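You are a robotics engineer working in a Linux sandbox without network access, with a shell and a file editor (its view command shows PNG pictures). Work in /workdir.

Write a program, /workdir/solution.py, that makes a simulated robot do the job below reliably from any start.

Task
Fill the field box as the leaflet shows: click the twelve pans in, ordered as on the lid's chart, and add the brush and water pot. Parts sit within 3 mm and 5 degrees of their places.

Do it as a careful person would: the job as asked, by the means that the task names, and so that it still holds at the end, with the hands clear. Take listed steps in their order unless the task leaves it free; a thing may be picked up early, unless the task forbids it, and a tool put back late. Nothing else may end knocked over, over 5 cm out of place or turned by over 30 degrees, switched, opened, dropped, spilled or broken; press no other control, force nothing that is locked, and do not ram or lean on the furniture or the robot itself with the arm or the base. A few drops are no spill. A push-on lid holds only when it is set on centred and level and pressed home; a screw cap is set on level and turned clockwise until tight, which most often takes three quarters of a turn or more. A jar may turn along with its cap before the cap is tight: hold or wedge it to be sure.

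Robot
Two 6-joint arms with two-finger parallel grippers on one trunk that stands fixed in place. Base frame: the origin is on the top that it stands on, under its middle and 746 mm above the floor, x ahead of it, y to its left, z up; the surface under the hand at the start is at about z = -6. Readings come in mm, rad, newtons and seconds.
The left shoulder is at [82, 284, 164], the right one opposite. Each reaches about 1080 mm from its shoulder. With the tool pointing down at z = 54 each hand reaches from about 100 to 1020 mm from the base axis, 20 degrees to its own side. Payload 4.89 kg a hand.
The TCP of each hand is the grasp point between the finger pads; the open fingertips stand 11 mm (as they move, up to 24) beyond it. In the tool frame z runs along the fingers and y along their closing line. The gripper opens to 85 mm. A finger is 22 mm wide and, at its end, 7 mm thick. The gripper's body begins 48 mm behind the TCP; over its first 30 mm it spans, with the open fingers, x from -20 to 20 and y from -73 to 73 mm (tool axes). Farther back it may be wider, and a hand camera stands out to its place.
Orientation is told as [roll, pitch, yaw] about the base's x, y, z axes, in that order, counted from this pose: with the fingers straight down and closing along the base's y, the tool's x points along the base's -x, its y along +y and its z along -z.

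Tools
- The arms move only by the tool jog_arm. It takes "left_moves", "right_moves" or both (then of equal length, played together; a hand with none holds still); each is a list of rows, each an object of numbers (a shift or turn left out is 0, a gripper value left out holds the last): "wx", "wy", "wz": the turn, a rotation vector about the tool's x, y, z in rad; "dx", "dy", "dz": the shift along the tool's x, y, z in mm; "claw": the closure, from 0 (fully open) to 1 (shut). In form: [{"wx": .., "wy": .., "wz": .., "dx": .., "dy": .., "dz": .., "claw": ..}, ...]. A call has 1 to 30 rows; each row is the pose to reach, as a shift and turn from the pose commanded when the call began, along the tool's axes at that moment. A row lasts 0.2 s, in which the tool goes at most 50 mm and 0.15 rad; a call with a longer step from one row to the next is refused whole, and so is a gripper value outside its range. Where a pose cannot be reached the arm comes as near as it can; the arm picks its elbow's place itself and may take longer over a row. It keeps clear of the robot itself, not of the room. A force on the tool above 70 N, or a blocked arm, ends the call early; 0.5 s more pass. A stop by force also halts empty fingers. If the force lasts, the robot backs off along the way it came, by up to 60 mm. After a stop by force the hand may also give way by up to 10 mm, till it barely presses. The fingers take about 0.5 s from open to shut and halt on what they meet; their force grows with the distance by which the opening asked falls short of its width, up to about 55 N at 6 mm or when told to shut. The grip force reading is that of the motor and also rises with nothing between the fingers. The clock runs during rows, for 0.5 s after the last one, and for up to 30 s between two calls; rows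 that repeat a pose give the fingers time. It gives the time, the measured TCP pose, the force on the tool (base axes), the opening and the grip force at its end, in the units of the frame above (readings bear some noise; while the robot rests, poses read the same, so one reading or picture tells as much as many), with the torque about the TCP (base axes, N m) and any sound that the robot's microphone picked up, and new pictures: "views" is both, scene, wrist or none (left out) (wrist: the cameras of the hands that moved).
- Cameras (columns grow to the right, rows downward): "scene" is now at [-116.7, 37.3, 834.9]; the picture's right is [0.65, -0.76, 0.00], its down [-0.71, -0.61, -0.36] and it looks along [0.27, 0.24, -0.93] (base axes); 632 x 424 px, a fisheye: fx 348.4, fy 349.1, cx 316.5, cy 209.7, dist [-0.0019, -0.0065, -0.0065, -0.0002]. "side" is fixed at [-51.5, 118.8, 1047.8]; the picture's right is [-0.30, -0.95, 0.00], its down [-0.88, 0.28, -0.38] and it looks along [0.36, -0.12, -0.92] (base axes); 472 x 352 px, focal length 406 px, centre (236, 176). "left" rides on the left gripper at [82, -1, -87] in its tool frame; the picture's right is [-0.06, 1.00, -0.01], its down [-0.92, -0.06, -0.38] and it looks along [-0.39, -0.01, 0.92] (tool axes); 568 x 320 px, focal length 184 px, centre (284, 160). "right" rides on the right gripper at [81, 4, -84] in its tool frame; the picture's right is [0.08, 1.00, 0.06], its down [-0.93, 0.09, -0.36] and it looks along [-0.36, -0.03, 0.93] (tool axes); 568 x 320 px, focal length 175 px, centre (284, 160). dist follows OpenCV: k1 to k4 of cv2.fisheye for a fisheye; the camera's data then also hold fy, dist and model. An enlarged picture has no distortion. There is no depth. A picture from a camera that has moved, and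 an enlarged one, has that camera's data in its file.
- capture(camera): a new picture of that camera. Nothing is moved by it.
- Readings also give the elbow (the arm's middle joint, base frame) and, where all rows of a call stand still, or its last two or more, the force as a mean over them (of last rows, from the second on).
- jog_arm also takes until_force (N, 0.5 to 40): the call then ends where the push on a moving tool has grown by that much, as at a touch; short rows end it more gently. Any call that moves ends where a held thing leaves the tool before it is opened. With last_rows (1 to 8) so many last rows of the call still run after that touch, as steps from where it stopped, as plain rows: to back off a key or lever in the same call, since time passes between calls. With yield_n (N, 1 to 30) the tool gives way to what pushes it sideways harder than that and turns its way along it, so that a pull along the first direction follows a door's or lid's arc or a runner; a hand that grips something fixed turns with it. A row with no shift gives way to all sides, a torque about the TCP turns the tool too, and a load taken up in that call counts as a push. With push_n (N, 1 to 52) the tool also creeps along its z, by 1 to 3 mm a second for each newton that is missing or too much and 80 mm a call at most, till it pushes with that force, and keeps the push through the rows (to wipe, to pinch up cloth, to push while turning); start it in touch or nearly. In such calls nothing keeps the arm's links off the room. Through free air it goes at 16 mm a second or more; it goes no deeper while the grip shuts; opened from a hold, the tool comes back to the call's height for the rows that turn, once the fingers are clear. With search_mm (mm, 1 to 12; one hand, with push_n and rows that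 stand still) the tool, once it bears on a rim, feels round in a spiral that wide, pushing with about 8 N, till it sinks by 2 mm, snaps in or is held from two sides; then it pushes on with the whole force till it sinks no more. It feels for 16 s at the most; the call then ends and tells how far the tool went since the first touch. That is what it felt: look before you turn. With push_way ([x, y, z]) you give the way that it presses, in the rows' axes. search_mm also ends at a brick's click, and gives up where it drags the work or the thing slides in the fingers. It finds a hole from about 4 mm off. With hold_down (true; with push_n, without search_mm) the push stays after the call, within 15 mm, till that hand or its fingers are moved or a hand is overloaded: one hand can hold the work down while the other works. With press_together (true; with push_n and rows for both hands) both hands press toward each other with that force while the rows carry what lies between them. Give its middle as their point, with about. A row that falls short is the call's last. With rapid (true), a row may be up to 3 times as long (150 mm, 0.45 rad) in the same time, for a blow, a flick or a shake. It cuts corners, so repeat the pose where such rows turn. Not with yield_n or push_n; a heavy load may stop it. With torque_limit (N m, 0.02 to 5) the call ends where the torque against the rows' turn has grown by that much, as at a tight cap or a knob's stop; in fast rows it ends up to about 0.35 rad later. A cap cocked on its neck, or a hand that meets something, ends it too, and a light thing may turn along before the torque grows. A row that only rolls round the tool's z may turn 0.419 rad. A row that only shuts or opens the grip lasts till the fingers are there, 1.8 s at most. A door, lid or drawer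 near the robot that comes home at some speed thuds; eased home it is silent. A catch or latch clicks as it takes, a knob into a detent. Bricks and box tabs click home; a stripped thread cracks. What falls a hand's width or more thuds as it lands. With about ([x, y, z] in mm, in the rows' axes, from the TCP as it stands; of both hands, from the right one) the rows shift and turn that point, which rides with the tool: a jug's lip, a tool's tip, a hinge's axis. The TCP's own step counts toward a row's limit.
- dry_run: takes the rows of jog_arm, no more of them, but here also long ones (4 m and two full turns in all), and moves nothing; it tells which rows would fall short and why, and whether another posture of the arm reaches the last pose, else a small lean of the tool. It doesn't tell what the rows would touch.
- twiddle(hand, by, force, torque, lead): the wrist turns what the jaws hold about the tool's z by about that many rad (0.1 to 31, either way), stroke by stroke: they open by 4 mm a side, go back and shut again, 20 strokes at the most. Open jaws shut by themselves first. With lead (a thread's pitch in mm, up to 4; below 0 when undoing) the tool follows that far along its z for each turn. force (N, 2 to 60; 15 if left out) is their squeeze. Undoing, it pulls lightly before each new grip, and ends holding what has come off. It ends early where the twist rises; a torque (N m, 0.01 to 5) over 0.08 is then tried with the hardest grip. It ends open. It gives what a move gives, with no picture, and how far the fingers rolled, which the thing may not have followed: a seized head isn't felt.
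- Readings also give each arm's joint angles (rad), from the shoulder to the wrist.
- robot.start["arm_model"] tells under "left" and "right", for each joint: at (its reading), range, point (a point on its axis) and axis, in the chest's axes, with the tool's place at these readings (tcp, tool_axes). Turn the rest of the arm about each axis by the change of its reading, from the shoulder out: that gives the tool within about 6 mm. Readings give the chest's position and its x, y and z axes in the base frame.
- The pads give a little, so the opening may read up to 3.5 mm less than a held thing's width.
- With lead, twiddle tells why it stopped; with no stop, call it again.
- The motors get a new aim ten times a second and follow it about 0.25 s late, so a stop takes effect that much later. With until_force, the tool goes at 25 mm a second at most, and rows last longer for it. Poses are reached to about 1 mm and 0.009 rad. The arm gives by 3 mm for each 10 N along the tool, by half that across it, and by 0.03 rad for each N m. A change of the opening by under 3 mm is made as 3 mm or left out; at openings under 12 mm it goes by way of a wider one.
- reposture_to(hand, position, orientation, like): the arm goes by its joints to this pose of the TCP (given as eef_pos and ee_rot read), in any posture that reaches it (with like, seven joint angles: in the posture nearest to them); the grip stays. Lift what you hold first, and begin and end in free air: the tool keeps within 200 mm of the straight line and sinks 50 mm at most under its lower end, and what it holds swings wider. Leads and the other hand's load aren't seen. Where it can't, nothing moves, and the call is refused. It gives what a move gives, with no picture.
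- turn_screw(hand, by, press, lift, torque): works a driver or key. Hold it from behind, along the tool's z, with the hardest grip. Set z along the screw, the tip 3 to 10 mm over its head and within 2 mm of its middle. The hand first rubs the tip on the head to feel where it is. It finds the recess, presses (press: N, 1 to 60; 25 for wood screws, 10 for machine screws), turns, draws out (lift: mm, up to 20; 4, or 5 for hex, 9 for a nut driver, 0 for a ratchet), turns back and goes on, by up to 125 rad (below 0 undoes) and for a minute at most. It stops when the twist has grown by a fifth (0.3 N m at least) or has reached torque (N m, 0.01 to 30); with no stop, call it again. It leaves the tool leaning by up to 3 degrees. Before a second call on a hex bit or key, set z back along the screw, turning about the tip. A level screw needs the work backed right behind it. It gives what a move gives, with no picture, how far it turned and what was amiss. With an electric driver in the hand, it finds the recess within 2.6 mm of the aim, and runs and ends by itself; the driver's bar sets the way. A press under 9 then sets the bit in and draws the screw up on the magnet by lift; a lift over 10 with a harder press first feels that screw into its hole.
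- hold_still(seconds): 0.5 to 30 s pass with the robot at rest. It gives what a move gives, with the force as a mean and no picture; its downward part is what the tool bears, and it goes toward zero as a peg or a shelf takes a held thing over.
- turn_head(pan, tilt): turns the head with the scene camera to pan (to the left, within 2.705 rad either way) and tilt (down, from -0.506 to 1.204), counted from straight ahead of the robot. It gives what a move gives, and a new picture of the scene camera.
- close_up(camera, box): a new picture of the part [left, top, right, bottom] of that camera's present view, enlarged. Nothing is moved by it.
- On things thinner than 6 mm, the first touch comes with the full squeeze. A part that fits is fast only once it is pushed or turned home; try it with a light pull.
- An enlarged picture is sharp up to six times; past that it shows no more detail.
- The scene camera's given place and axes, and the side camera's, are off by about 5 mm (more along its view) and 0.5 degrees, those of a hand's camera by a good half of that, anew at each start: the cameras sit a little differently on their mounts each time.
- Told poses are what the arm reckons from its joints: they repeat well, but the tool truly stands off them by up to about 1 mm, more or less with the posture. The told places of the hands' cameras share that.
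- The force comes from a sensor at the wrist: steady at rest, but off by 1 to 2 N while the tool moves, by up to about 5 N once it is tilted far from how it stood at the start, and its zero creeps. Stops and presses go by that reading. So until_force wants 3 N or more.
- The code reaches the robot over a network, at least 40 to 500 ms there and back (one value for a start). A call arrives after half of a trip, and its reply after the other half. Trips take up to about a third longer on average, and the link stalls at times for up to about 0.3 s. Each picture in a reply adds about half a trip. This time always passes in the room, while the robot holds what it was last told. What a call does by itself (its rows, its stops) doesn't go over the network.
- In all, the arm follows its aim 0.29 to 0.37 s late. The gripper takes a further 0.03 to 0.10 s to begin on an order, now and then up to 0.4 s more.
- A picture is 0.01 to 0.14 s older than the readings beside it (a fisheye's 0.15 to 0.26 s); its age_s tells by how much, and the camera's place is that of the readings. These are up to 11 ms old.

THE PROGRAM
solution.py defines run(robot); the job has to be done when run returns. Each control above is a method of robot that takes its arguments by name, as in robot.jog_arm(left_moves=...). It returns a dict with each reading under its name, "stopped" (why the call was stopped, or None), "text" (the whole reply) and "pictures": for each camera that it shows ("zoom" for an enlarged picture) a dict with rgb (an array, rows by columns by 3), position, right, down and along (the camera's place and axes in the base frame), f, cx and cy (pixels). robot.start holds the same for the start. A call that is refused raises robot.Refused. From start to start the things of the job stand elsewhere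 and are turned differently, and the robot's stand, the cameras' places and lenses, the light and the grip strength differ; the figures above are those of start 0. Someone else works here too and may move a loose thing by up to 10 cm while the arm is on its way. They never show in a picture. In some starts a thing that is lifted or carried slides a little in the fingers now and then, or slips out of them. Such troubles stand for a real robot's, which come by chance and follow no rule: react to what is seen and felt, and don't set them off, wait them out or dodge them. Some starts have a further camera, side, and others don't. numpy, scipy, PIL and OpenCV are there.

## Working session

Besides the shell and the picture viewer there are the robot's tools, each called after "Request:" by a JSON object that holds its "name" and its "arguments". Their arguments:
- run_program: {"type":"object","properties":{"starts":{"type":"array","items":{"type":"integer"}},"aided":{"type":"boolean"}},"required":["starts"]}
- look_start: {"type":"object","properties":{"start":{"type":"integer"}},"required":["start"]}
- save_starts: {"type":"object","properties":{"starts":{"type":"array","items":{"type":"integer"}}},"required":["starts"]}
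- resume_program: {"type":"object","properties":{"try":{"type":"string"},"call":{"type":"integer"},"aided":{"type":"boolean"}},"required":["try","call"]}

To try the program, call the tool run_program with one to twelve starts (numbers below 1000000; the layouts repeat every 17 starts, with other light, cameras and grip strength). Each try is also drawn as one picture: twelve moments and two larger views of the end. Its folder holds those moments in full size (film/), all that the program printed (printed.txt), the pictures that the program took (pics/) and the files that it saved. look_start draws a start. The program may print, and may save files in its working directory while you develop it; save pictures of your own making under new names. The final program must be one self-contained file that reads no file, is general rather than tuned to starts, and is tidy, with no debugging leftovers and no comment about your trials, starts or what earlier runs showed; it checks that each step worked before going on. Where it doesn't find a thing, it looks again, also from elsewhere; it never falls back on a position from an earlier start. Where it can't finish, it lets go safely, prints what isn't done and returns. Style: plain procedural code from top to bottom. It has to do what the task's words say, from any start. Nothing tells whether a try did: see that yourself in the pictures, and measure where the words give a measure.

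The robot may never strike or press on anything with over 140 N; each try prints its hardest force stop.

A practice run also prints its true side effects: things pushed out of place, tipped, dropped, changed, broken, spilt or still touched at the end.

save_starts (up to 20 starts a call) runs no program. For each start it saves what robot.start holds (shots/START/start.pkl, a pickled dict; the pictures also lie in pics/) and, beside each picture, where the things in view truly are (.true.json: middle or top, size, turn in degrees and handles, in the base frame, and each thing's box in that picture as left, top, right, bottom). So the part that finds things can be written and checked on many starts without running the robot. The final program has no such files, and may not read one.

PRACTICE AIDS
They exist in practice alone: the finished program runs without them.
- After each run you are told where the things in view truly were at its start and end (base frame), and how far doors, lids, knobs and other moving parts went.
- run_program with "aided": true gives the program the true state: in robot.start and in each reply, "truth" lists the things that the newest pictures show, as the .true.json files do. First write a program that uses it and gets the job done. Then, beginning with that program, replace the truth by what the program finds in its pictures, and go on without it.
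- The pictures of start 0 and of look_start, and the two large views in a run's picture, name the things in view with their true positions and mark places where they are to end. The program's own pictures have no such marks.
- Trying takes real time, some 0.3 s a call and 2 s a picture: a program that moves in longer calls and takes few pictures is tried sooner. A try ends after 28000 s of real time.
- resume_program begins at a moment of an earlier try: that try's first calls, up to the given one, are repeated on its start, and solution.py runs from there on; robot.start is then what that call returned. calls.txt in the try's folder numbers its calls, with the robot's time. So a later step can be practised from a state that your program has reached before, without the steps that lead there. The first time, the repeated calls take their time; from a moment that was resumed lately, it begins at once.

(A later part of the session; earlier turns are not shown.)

View /workdir/dev/m1.png

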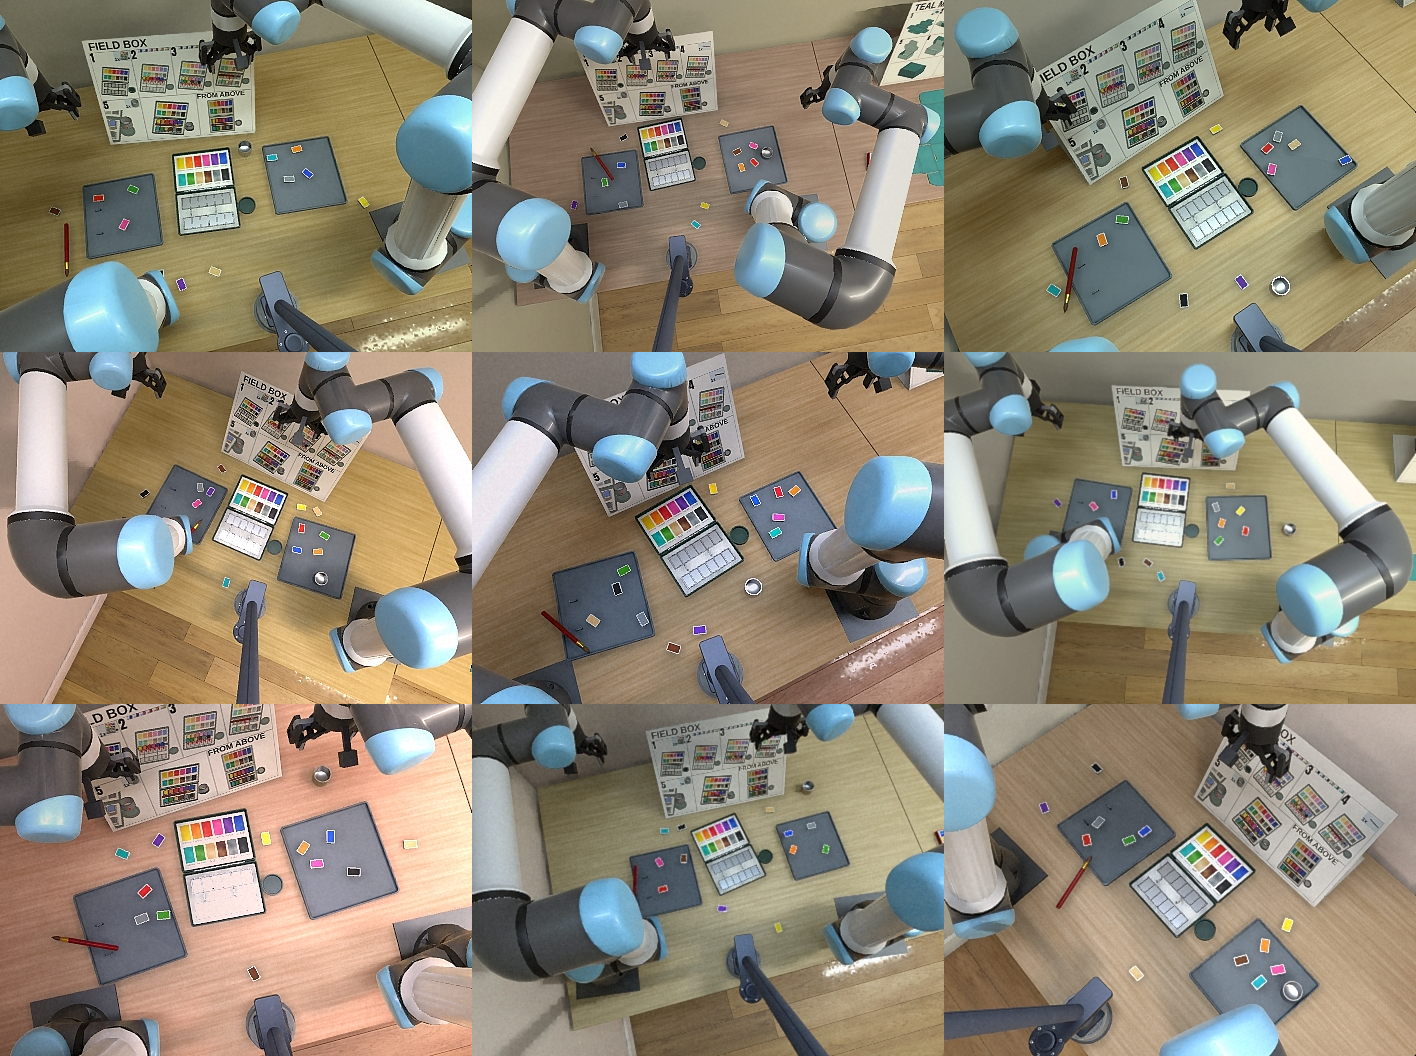

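View /workdir/dev/m2.png

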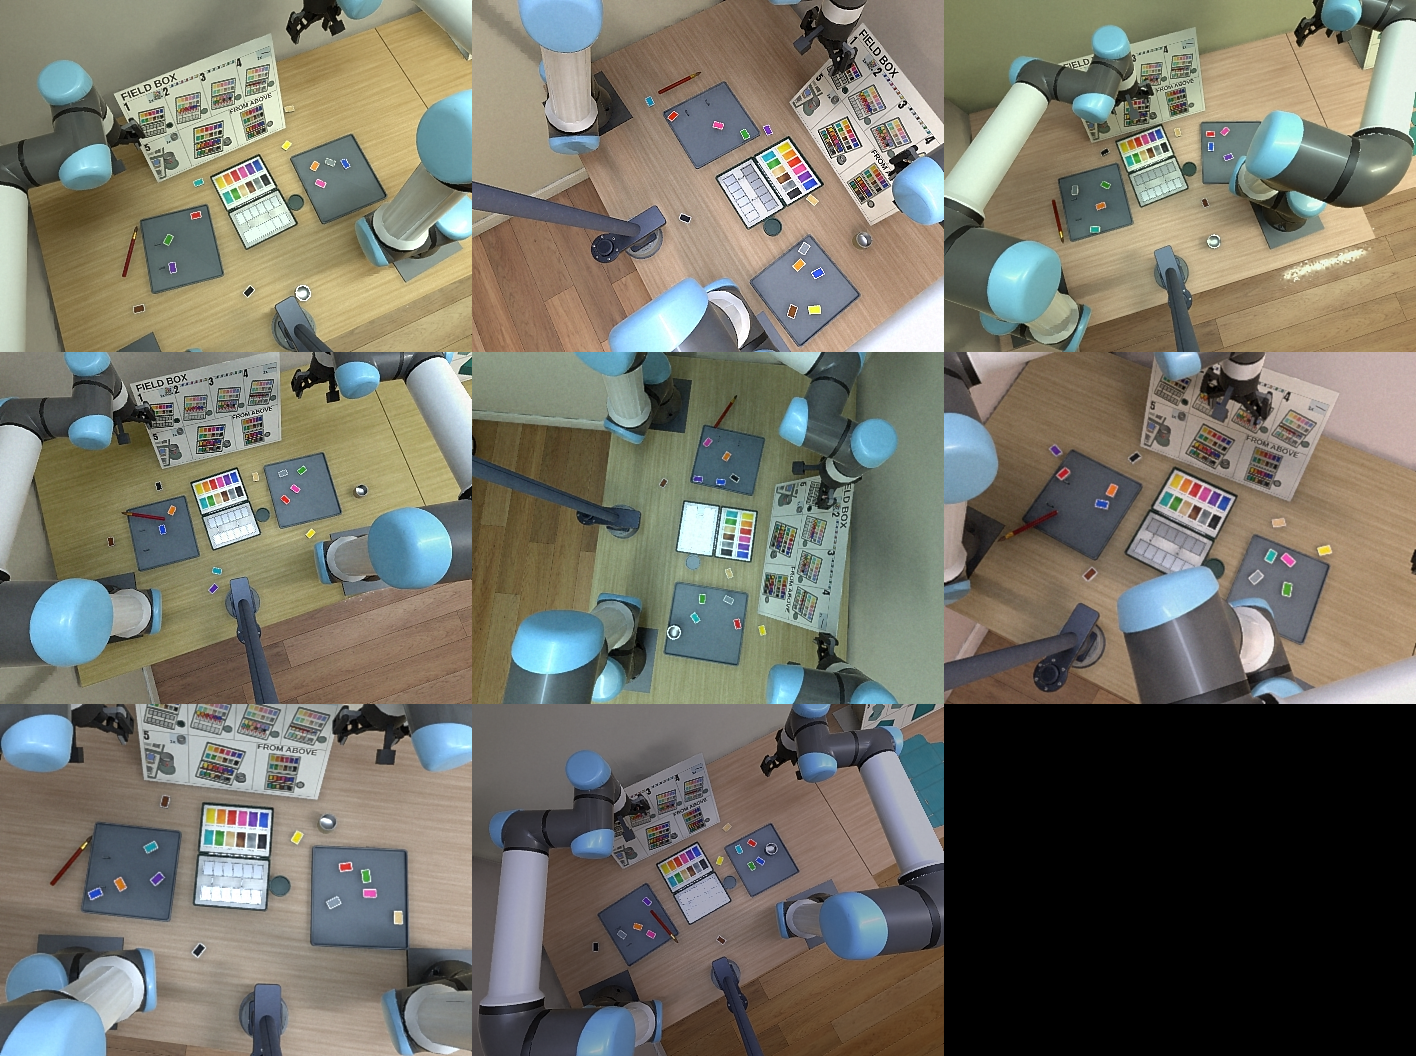

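View /workdir/dev/m3.png

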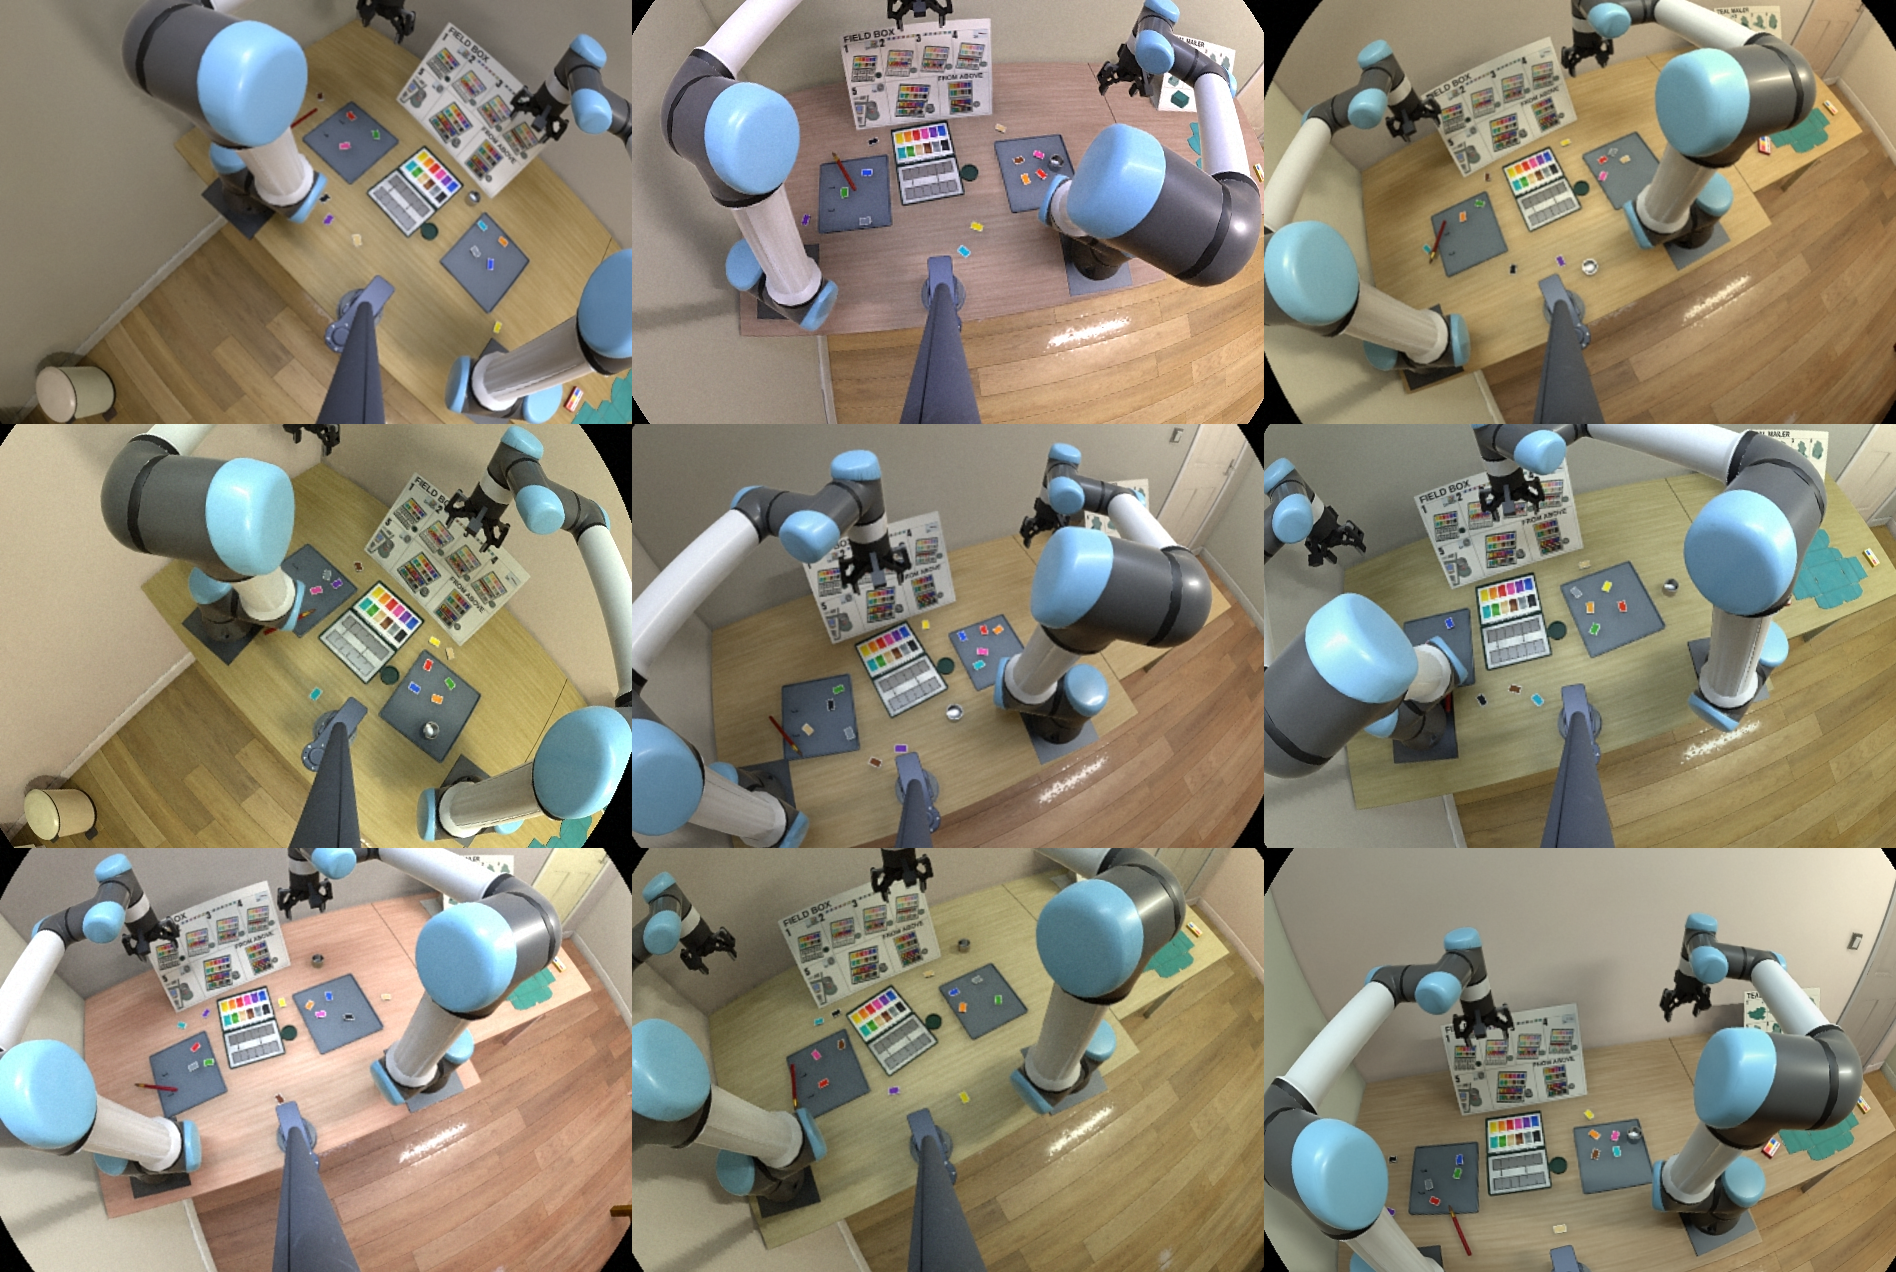

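```bash
cd /workdir && cat > dev/lib.py <<'E'
import numpy as np, cv2, pickle
from scipy.spatial.transform import Rotation as Rot
R0=np.diag([-1.,1,-1])
S={}
def down(yaw): return Rot.from_euler('z',yaw).as_matrix()@R0
def pose(h):
    r=S['r']; return np.array(r[h+'_eef_pos'],float), Rot.from_euler('xyz',r[h+'_ee_rot']).as_matrix()@R0
def go(robot,h,p=None,R=None,claw=None,step=40,**kw):
    p0,Ra=pose(h)
    p=p0 if p is None else np.array(p,float); R=Ra if R is None else R
    d=Ra.T@(p-p0); w=Rot.from_matrix(Ra.T@R).as_rotvec()
    n=max(1,int(np.ceil(max(np.linalg.norm(d)/step,np.linalg.norm(w)/0.14))))
    rows=[]
    for i in range(1,n+1):
        t=i/n
        row=dict(dx=d[0]*t,dy=d[1]*t,dz=d[2]*t,wx=w[0]*t,wy=w[1]*t,wz=w[2]*t)
        row={k:float(v) for k,v in row.items()}
        if claw is not None: row['claw']=claw
        rows.append(row)
    S['r']=robot.jog_arm(**{h+'_moves':rows},**kw)
    r=S['r']
    print(h,'to',np.round(p,1),'at',r[h+'_eef_pos'],r[h+'_ee_rot'],'F',r[h+'_wrist_force'],'w',r[h+'_width'],r[h+'_grasp_force'],'t',r['time'],r['stopped'])
    return r
E
cat dev/lib.py > solution.py; cat >> solution.py <<'E'
def proj(pic,P):
    d=np.array(P,float)-pic['position']
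    return np.array([pic['cx']+pic['f']*(d@pic['right'])/(d@pic['along']),pic['cy']+pic['f']*(d@pic['down'])/(d@pic['along'])])
def run(robot):
    S['r']=robot.start
    print(robot.start['truth'])
    go(robot,'right',[420,-330,260])
    r=robot.close_up(camera='side',box=[75,20,265,150]); print(r['text']); print({k:(v if k!='rgb' else v.shape) for k,v in r['pictures']['zoom'].items()})
    robot.close_up(camera='side',box=[80,30,175,100])
    robot.close_up(camera='side',box=[165,28,260,98])
    robot.close_up(camera='side',box=[90,85,185,150])
    robot.close_up(camera='side',box=[165,80,260,145])
    robot.close_up(camera='side',box=[160,145,270,240])
    r=go(robot,'left',[330,66,150],down(np.radians(-10)),views='wrist')
    print(r['text'])
    r=robot.close_up(camera='left',box=[184,60,384,200]);print({k:(v if k!='rgb' else v.shape) for k,v in r['pictures']['zoom'].items()})
    r=go(robot,'left',[350,66,60],down(np.radians(-10)),views='wrist')
    r=robot.close_up(camera='left',box=[134,0,434,200]);print({k:(v if k!='rgb' else v.shape) for k,v in r['pictures']['zoom'].items()})
    r=robot.close_up(camera='left',box=[234,40,334,140]);print({k:(v if k!='rgb' else v.shape) for k,v in r['pictures']['zoom'].items()})
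    r=robot.close_up(camera='left',box=[0,0,568,320]);print({k:(v if k!='rgb' else v.shape) for k,v in r['pictures']['zoom'].items()})
    print(r['truth'])
E
```

```text
(no output)
```

Request:
{"name": "run_program", "arguments": {"starts": [0], "aided": true}}

```text
start 0: the program ran to its end; ended at 16 s after 13 calls; force stops 0; side effects: none; picture: runs/002_start0/film.png
truly, at the start (base frame, mm): field box middle [291.0, 66.0, 4.0], turned -100.0 degrees; travel brush middle [305.0, 467.0, 0.0], turned 172.0 degrees; steel water pot middle [436.0, -62.0, 10.0], turned -48.0 degrees; primrose paint pan middle [188.0, -319.0, -1.0], turned -76.0 degrees; marigold paint pan middle [391.0, -202.0, 6.0], turned 177.0 degrees; vermilion paint pan middle [417.0, 361.0, 5.0], turned 164.0 degrees; magenta paint pan middle [323.0, 309.0, 5.0], turned 50.0 degrees; violet paint pan middle [129.0, 206.0, -1.0], turned -83.0 degrees; cobalt paint pan middle [311.0, -204.0, 6.0], turned 119.0 degrees; turquoise paint pan middle [387.0, -127.0, 6.0], turned 169.0 degrees; leaf green paint pan middle [413.0, 266.0, 5.0], turned -41.0 degrees; buff paint pan middle [134.0, 117.0, -1.0], turned -39.0 degrees; sepia paint pan middle [418.0, 480.0, -1.0], turned 144.0 degrees; slate paint pan middle [311.0, -149.0, 6.0], turned -16.0 degrees; lamp black paint pan middle [166.0, 252.0, -1.0], turned 76.0 degrees; field box leaflet middle [621.0, 74.0, 127.0], turned -102.0 degrees
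truly, at the end (base frame, mm): field box middle [291.0, 66.0, 4.0], turned -100.0 degrees; travel brush middle [305.0, 467.0, 0.0], turned 172.0 degrees; steel water pot middle [436.0, -62.0, 10.0], turned -48.0 degrees; primrose paint pan middle [188.0, -319.0, -1.0], turned -76.0 degrees; marigold paint pan middle [391.0, -202.0, 6.0], turned 177.0 degrees; vermilion paint pan middle [417.0, 361.0, 5.0], turned 164.0 degrees; magenta paint pan middle [323.0, 309.0, 5.0], turned 50.0 degrees; violet paint pan middle [129.0, 206.0, -1.0], turned -83.0 degrees; cobalt paint pan middle [311.0, -204.0, 6.0], turned 119.0 degrees; turquoise paint pan middle [387.0, -127.0, 6.0], turned 169.0 degrees; leaf green paint pan middle [413.0, 266.0, 5.0], turned -41.0 degrees; buff paint pan middle [134.0, 117.0, -1.0], turned -39.0 degrees; sepia paint pan middle [418.0, 480.0, -1.0], turned 144.0 degrees; slate paint pan middle [311.0, -149.0, 6.0], turned -16.0 degrees; lamp black paint pan middle [166.0, 252.0, -1.0], turned 76.0 degrees; field box lid middle [414.0, 69.0, -2.0], turned to 180.0 degrees (shut 0.0, open 180.0)
truly, parts that move: field box lid turns from 0 (shut) to 180 (open) degrees: 180 at the start, 180 to 180 on the way, 180 at the end
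y([0.2377, 0.9713, 0.0124]), 'down': array([ 0.8952, -0.224 ,  0.3851]), 'along': array([ 0.3769, -0.0804, -0.9228]), 'f': 184.3, 'cx': 284.0, 'cy': 160.0, 'age_s': 0.044, 'rgb': (320, 568, 3)}
[{'name': 'field box', 'centre': [291.0, 66.0, 4.0], 'size': [213.0, 118.0, 19.0], 'yaw': -100.0, 'tilt': 0, 'foot_top_z': [-6.0, 13.0]}, {'name': 'travel brush', 'centre': [305.0, 467.0, 0.0], 'size': [143.0, 11.0, 11.0], 'yaw': 172.0, 'tilt': 0, 'foot_top_z': [-6.0, 5.0]}, {'name': 'steel water pot', 'centre': [436.0, -62.0, 10.0], 'size': [39.0, 39.0, 32.0], 'yaw': -48.0, 'tilt': 0, 'foot_top_z': [-6.0, 26.0]}, {'name': 'primrose paint pan', 'centre': [188.0, -319.0, -1.0], 'size': [18.0, 28.0, 10.0], 'yaw': -76.0, 'tilt': 0, 'foot_top_z': [-6.0, 4.0]}, {'name': 'marigold paint pan', 'centre': [391.0, -202.0, 6.0], 'size': [18.0, 28.0, 10.0], 'yaw': 177.0, 'tilt': 0, 'foot_top_z': [1.0, 10.0]}, {'name': 'vermilion paint pan', 'centre': [417.0, 361.0, 5.0], 'size': [18.0, 28.0, 10.0], 'yaw': 164.0, 'tilt': 0, 'foot_top_z': [0.0, 10.0]}, {'name': 'magenta paint pan', 'centre': [323.0, 309.0, 5.0], 'size': [18.0, 28.0, 10.0], 'yaw': 50.0, 'tilt': 0, 'foot_top_z': [0.0, 10.0]}, {'name': 'violet paint pan', 'centre': [129.0, 206.0, -1.0], 'size': [18.0, 28.0, 10.0], 'yaw': -83.0, 'tilt': 0, 'foot_top_z': [-6.0, 4.0]}, {'name': 'cobalt paint pan', 'centre': [311.0, -204.0, 6.0], 'size': [18.0, 28.0, 10.0], 'yaw': 119.0, 'tilt': 0, 'foot_top_z': [1.0, 10.0]}, {'name': 'turquoise paint pan', 'centre': [387.0, -127.0, 6.0], 'size': [18.0, 28.0, 10.0], 'yaw': 169.0, 'tilt': 0, 'foot_top_z': [1.0, 10.0]}, {'name': 'leaf green paint pan', 'centre': [413.0, 266.0, 5.0], 'size': [18.0, 28.0, 10.0], 'yaw': -41.0, 'tilt': 0, 'foot_top_z': [0.0, 10.0]}, {'name': 'buff paint pan', 'centre': [134.0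, 117.0, -1.0], 'size': [18.0, 28.0, 10.0], 'yaw': -39.0, 'tilt': 0, 'foot_top_z': [-6.0, 4.0]}, {'name': 'sepia paint pan', 'centre': [418.0, 480.0, -1.0], 'size': [18.0, 28.0, 10.0], 'yaw': 144.0, 'tilt': 0, 'foot_top_z': [-6.0, 4.0]}, {'name': 'slate paint pan', 'centre': [311.0, -149.0, 6.0], 'size': [18.0, 28.0, 10.0], 'yaw': -16.0, 'tilt': 0, 'foot_top_z': [1.0, 10.0]}, {'name': 'lamp black paint pan', 'centre': [166.0, 252.0, -1.0], 'size': [18.0, 28.0, 10.0], 'yaw': 76.0, 'tilt': 0, 'foot_top_z': [-6.0, 4.0]}, {'name': 'field box lid', 'centre': [414.0, 69.0, -2.0], 'moves': 'turns', 'axis': [0.17, 0.98, 0.0], 'pivot': [355.0, 79.0, 8.0], 'now': 180.0, 'shut_open': [0.0, 180.0]}]
```

```bash
cd /workdir/runs/002_start0; ls -R .; cat calls.txt; cut -c1-600 printed.txt
```

```text
.:
calls.txt
film
film.png
pics
printed.txt
solution.py

./film:
00_0s.png
01_0s.png
02_5s.png
03_5s.png
04_5s.png
05_5s.png
06_11s.png
07_11s.png
08_11s.png
09_11s.png
10_16s.png
11_16s.png

./pics:
000_left.json
000_left.png
000_right.json
000_right.png
000_scene.json
000_scene.png
000_side.json
000_side.png
002_zoom.json
002_zoom.png
003_zoom.json
003_zoom.png
004_zoom.json
004_zoom.png
005_zoom.json
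005_zoom.png
007_zoom.json
007_zoom.png
008_zoom.json
008_zoom.png
009_left.json
009_left.png
010_zoom.json
010_zoom.png
012_left.json
012_left.png
013_zoom.json
013_zoom.png
014_zoom.json
014_zoom.png
015_zoom.json
015_zoom.png
1 2.5 s jog_arm
2 3.0 s close_up
3 3.9 s close_up
4 4.6 s close_up
5 5.5 s close_up
6 6.2 s close_up
7 7.0 s close_up
8 10.4 s jog_arm
9 11.2 s close_up
10 13.3 s jog_arm
11 14.0 s close_up
12 14.8 s close_up
13 15.6 s close_up
[{'name': 'field box', 'centre': [291.0, 66.0, 4.0], 'size': [213.0, 118.0, 19.0], 'yaw': -100.0, 'tilt': 0, 'foot_top_z': [-6.0, 13.0]}, {'name': 'travel brush', 'centre': [305.0, 467.0, 0.0], 'size': [143.0, 11.0, 11.0], 'yaw': 172.0, 'tilt': 0, 'foot_top_z': [-6.0, 5.0]}, {'name': 'steel water pot', 'centre': [436.0, -62.0, 10.0], 'size': [39.0, 39.0, 32.0], 'yaw': -48.0, 'tilt': 0, 'foot_top_z': [-6.0, 26.0]}, {'name': 'primrose paint pan', 'centre': [188.0, -319.0, -1.0], 'size': [18.0, 28.0, 10.0], 'yaw': -76.0, 'tilt': 0, 'foot_top_z': [-6.0, 4.0]}, {'name': 'marigold paint pan', 'centr
right to [ 420. -330.  260.] at [419.5, -329.9, 259.8] [0.005, -0.002, -0.002] F [-0.1, 0.4, 0.4] w 85.2 0.0 t 2.5 None
2.48 times; it has an f, cx and cy of its own
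{'position': array([ -51.5,  118.8, 1047.8]), 'right': array([-0.305 , -0.9524,  0.    ]), 'down': array([-0.8804,  0.282 , -0.3813]), 'along': array([ 0.3631, -0.1163, -0.9244]), 'f': 1008.5, 'cx': 400.0, 'cy': 402.1, 'age_s': 0.084, 'rgb': (352, 472, 3)}
left to [330.  66. 150.] at [329.3, 66.0, 149.9] [0.002, -0.004, -0.171] F [-0.2, -0.1, 0.5] w 85.2 0.1 t 10.4 None
time: 10.4
left_eef_pos: [329.3, 66.0, 149.9]
left_ee_rot: [0.002, -0.004, -0.171]
left_wrist_force: [-0.2, -0.1, 0.5]
left_ft_torque: [0.0, -0.01, 0.01]
left_width: 85.2
left_grasp_force: 0.1
left_joint angles: [0.616, -0.037, 0.0, 2.133, 2.1, 1.573, 0.445]
left_elbow: [43.9, 423.1, 589.0]
right_eef_pos: [419.8, -329.9, 260.0]
right_ee_rot: [0.002, 0.0, -0.002]
right_wrist_force: [0.3, 0.9, 0.3]
right_ft_torque: [-0.13, 0.05, 0.0]
right_width: 85.2
right_grasp_force: 0.0
right_joint angles: [-0.126, -0.339, 0.0, 2.07, 1.731, 1.569, -0.124]
right_elbow: [-79.1, -395.0, 565.0]
left joints allow a turn about the tool's z of: [3.491, -2.618]
chest position: [-0.1, 0.1, 164.0]
chest axes: [[1.0, 0.0, 0.0], [0.0, 1.0, 0.0], [0.0, 0.0, 1.0]]
head pan, tilt: [0.71, 1.201]
{'position': array([247.7,  78.8, 237.1]), 'right': array([0.2285, 0.9735, 0.0117]), 'down': array([ 0.8968, -0.2151,  0.3866]), 'along': array([ 0.3789, -0.0778, -0.9221]), 'f': 421.3, 'cx': 284.0, 'cy': 228.6, 'age_s': 0.021, 'rgb': (320, 568, 3)}
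left to [350.  66.  60.] at [350.4, 65.8, 59.9] [0.0, 0.0, -0.181] F [0.2, 0.4, 0.8] w 85.2 0.1 t 13.3 None
{'position': array([268.1,  79.3, 147.1]), 'right': array([0.2377, 0.9713, 0.0124]), 'down': array([ 0.8952, -0.224 ,  0.3852]), 'along': array([ 0.3769, -0.0805, -0.9227]), 'f': 294.9, 'cx': 284.0, 'cy': 256.0, 'age_s': 0.028, 'rgb': (320, 568, 3)}
{'position': array([268.1,  79.3, 147.1]), 'right': array([0.2377, 0.9713, 0.0124]), 'down': array([ 0.8952, -0.224 ,  0.3851]), 'along': array([ 0.3769, -0.0804, -0.9228]), 'f': 589.9, 'cx': 284.0, 'cy': 384.0, 'age_s': 0.021, 'rgb': (320, 568, 3)}
{'position': array([268.1,  79.3, 147.1]), 'right': array([0.2377, 0.9713, 0.0124]), 'down': array([ 0.8952, -0.224 ,  0.3851]), 'along': array([ 0.3769, -0.0804, -0.9228]), 'f': 184.3, 'cx': 284.0, 'cy': 160.0, 'age_s': 0.044, 'rgb': (320, 568, 3)}
[{'name': 'field box', 'centre': [291.0, 66.0, 4.0], 'size': [213.0, 118.0, 19.0], 'yaw': -100.0, 'tilt': 0, 'foot_top_z': [-6.0, 13.0]}, {'name': 'travel brush', 'centre': [305.0, 467.0, 0.0], 'size': [143.0, 11.0, 11.0], 'yaw': 172.0, 'tilt': 0, 'foot_top_z': [-6.0, 5.0]}, {'name': 'steel water pot', 'centre': [436.0, -62.0, 10.0], 'size': [39.0, 39.0, 32.0], 'yaw': -48.0, 'tilt': 0, 'foot_top_z': [-6.0, 26.0]}, {'name': 'primrose paint pan', 'centre': [188.0, -319.0, -1.0], 'size': [18.0, 28.0, 10.0], 'yaw': -76.0, 'tilt': 0, 'foot_top_z': [-6.0, 4.0]}, {'name': 'marigold paint pan', 'centr
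```

View /workdir/runs/002_start0/film.png

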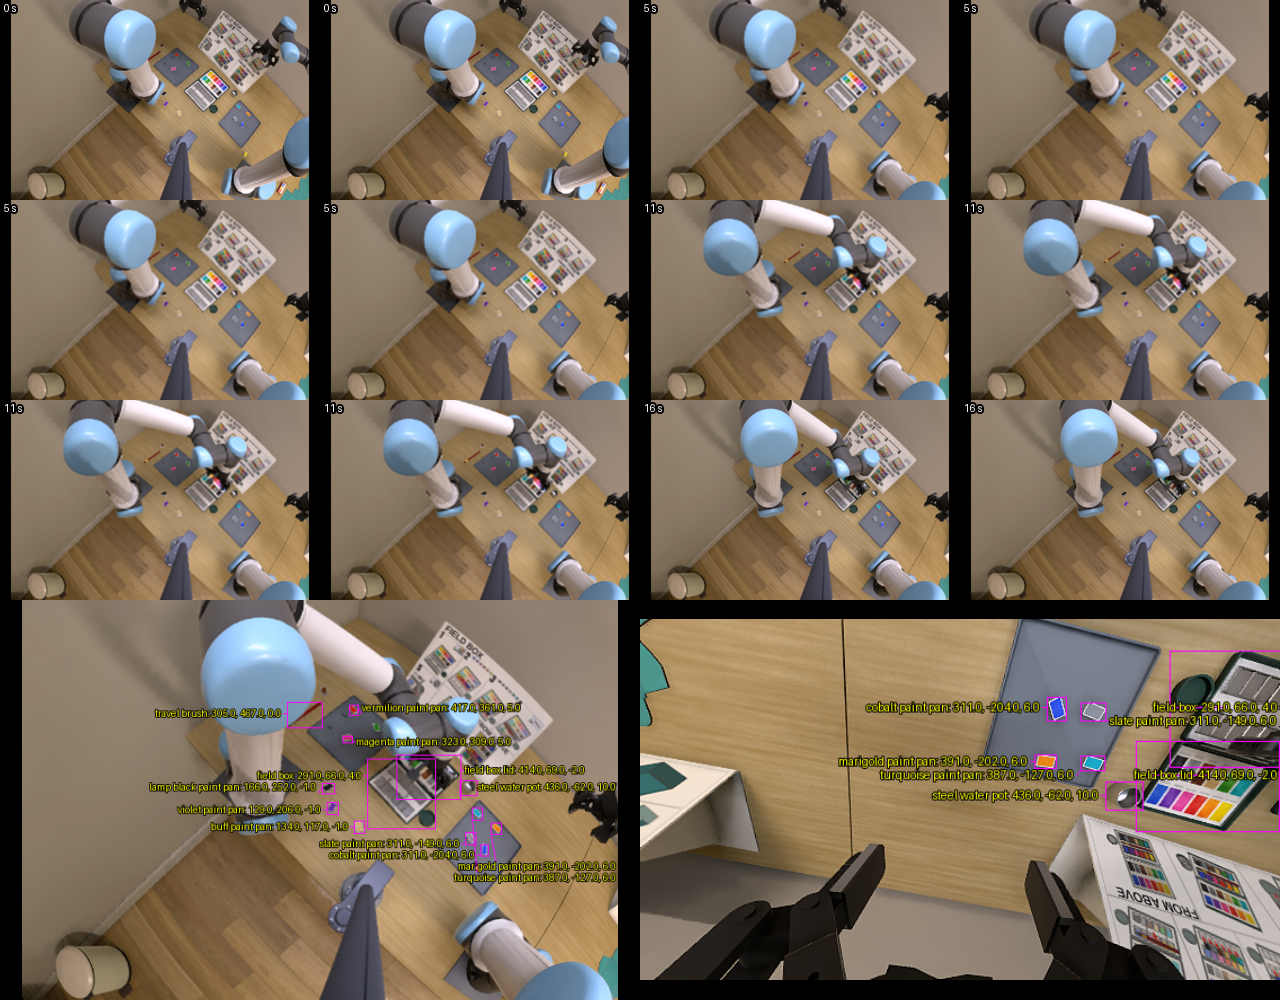

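```bash
cd /workdir; cat > dev/mont.py <<'E'
import sys,cv2,numpy as np
# usage: mont.py out cols scale files...
out,cols,sc=sys.argv[1],int(sys.argv[2]),float(sys.argv[3])
ims=[]
for f in sys.argv[4:]:
    i=cv2.imread(f); i=cv2.resize(i,None,fx=sc,fy=sc,interpolation=cv2.INTER_CUBIC if sc>=1 else cv2.INTER_AREA)
    cv2.putText(i,f.split('/')[-1][:-4],(3,12),0,0.4,(0,255,255),1); ims.append(i)
H=max(i.shape[0] for i in ims);W=max(i.shape[1] for i in ims)
rows=-(-len(ims)//cols)
M=np.zeros((rows*H,cols*W,3),np.uint8)
for k,i in enumerate(ims): M[k//cols*H:k//cols*H+i.shape[0],k%cols*W:k%cols*W+i.shape[1]]=i
cv2.imwrite(out,M)
E
P=runs/002_start0/pics; python3 dev/mont.py dev/a.png 2 2 $P/00[3457]_zoom.png; python3 dev/mont.py dev/b.png 2 1.6 $P/008_zoom.png $P/009_left.png $P/010_zoom.png $P/012_left.png $P/01[34]_zoom.png
```

```text
(no output)
```

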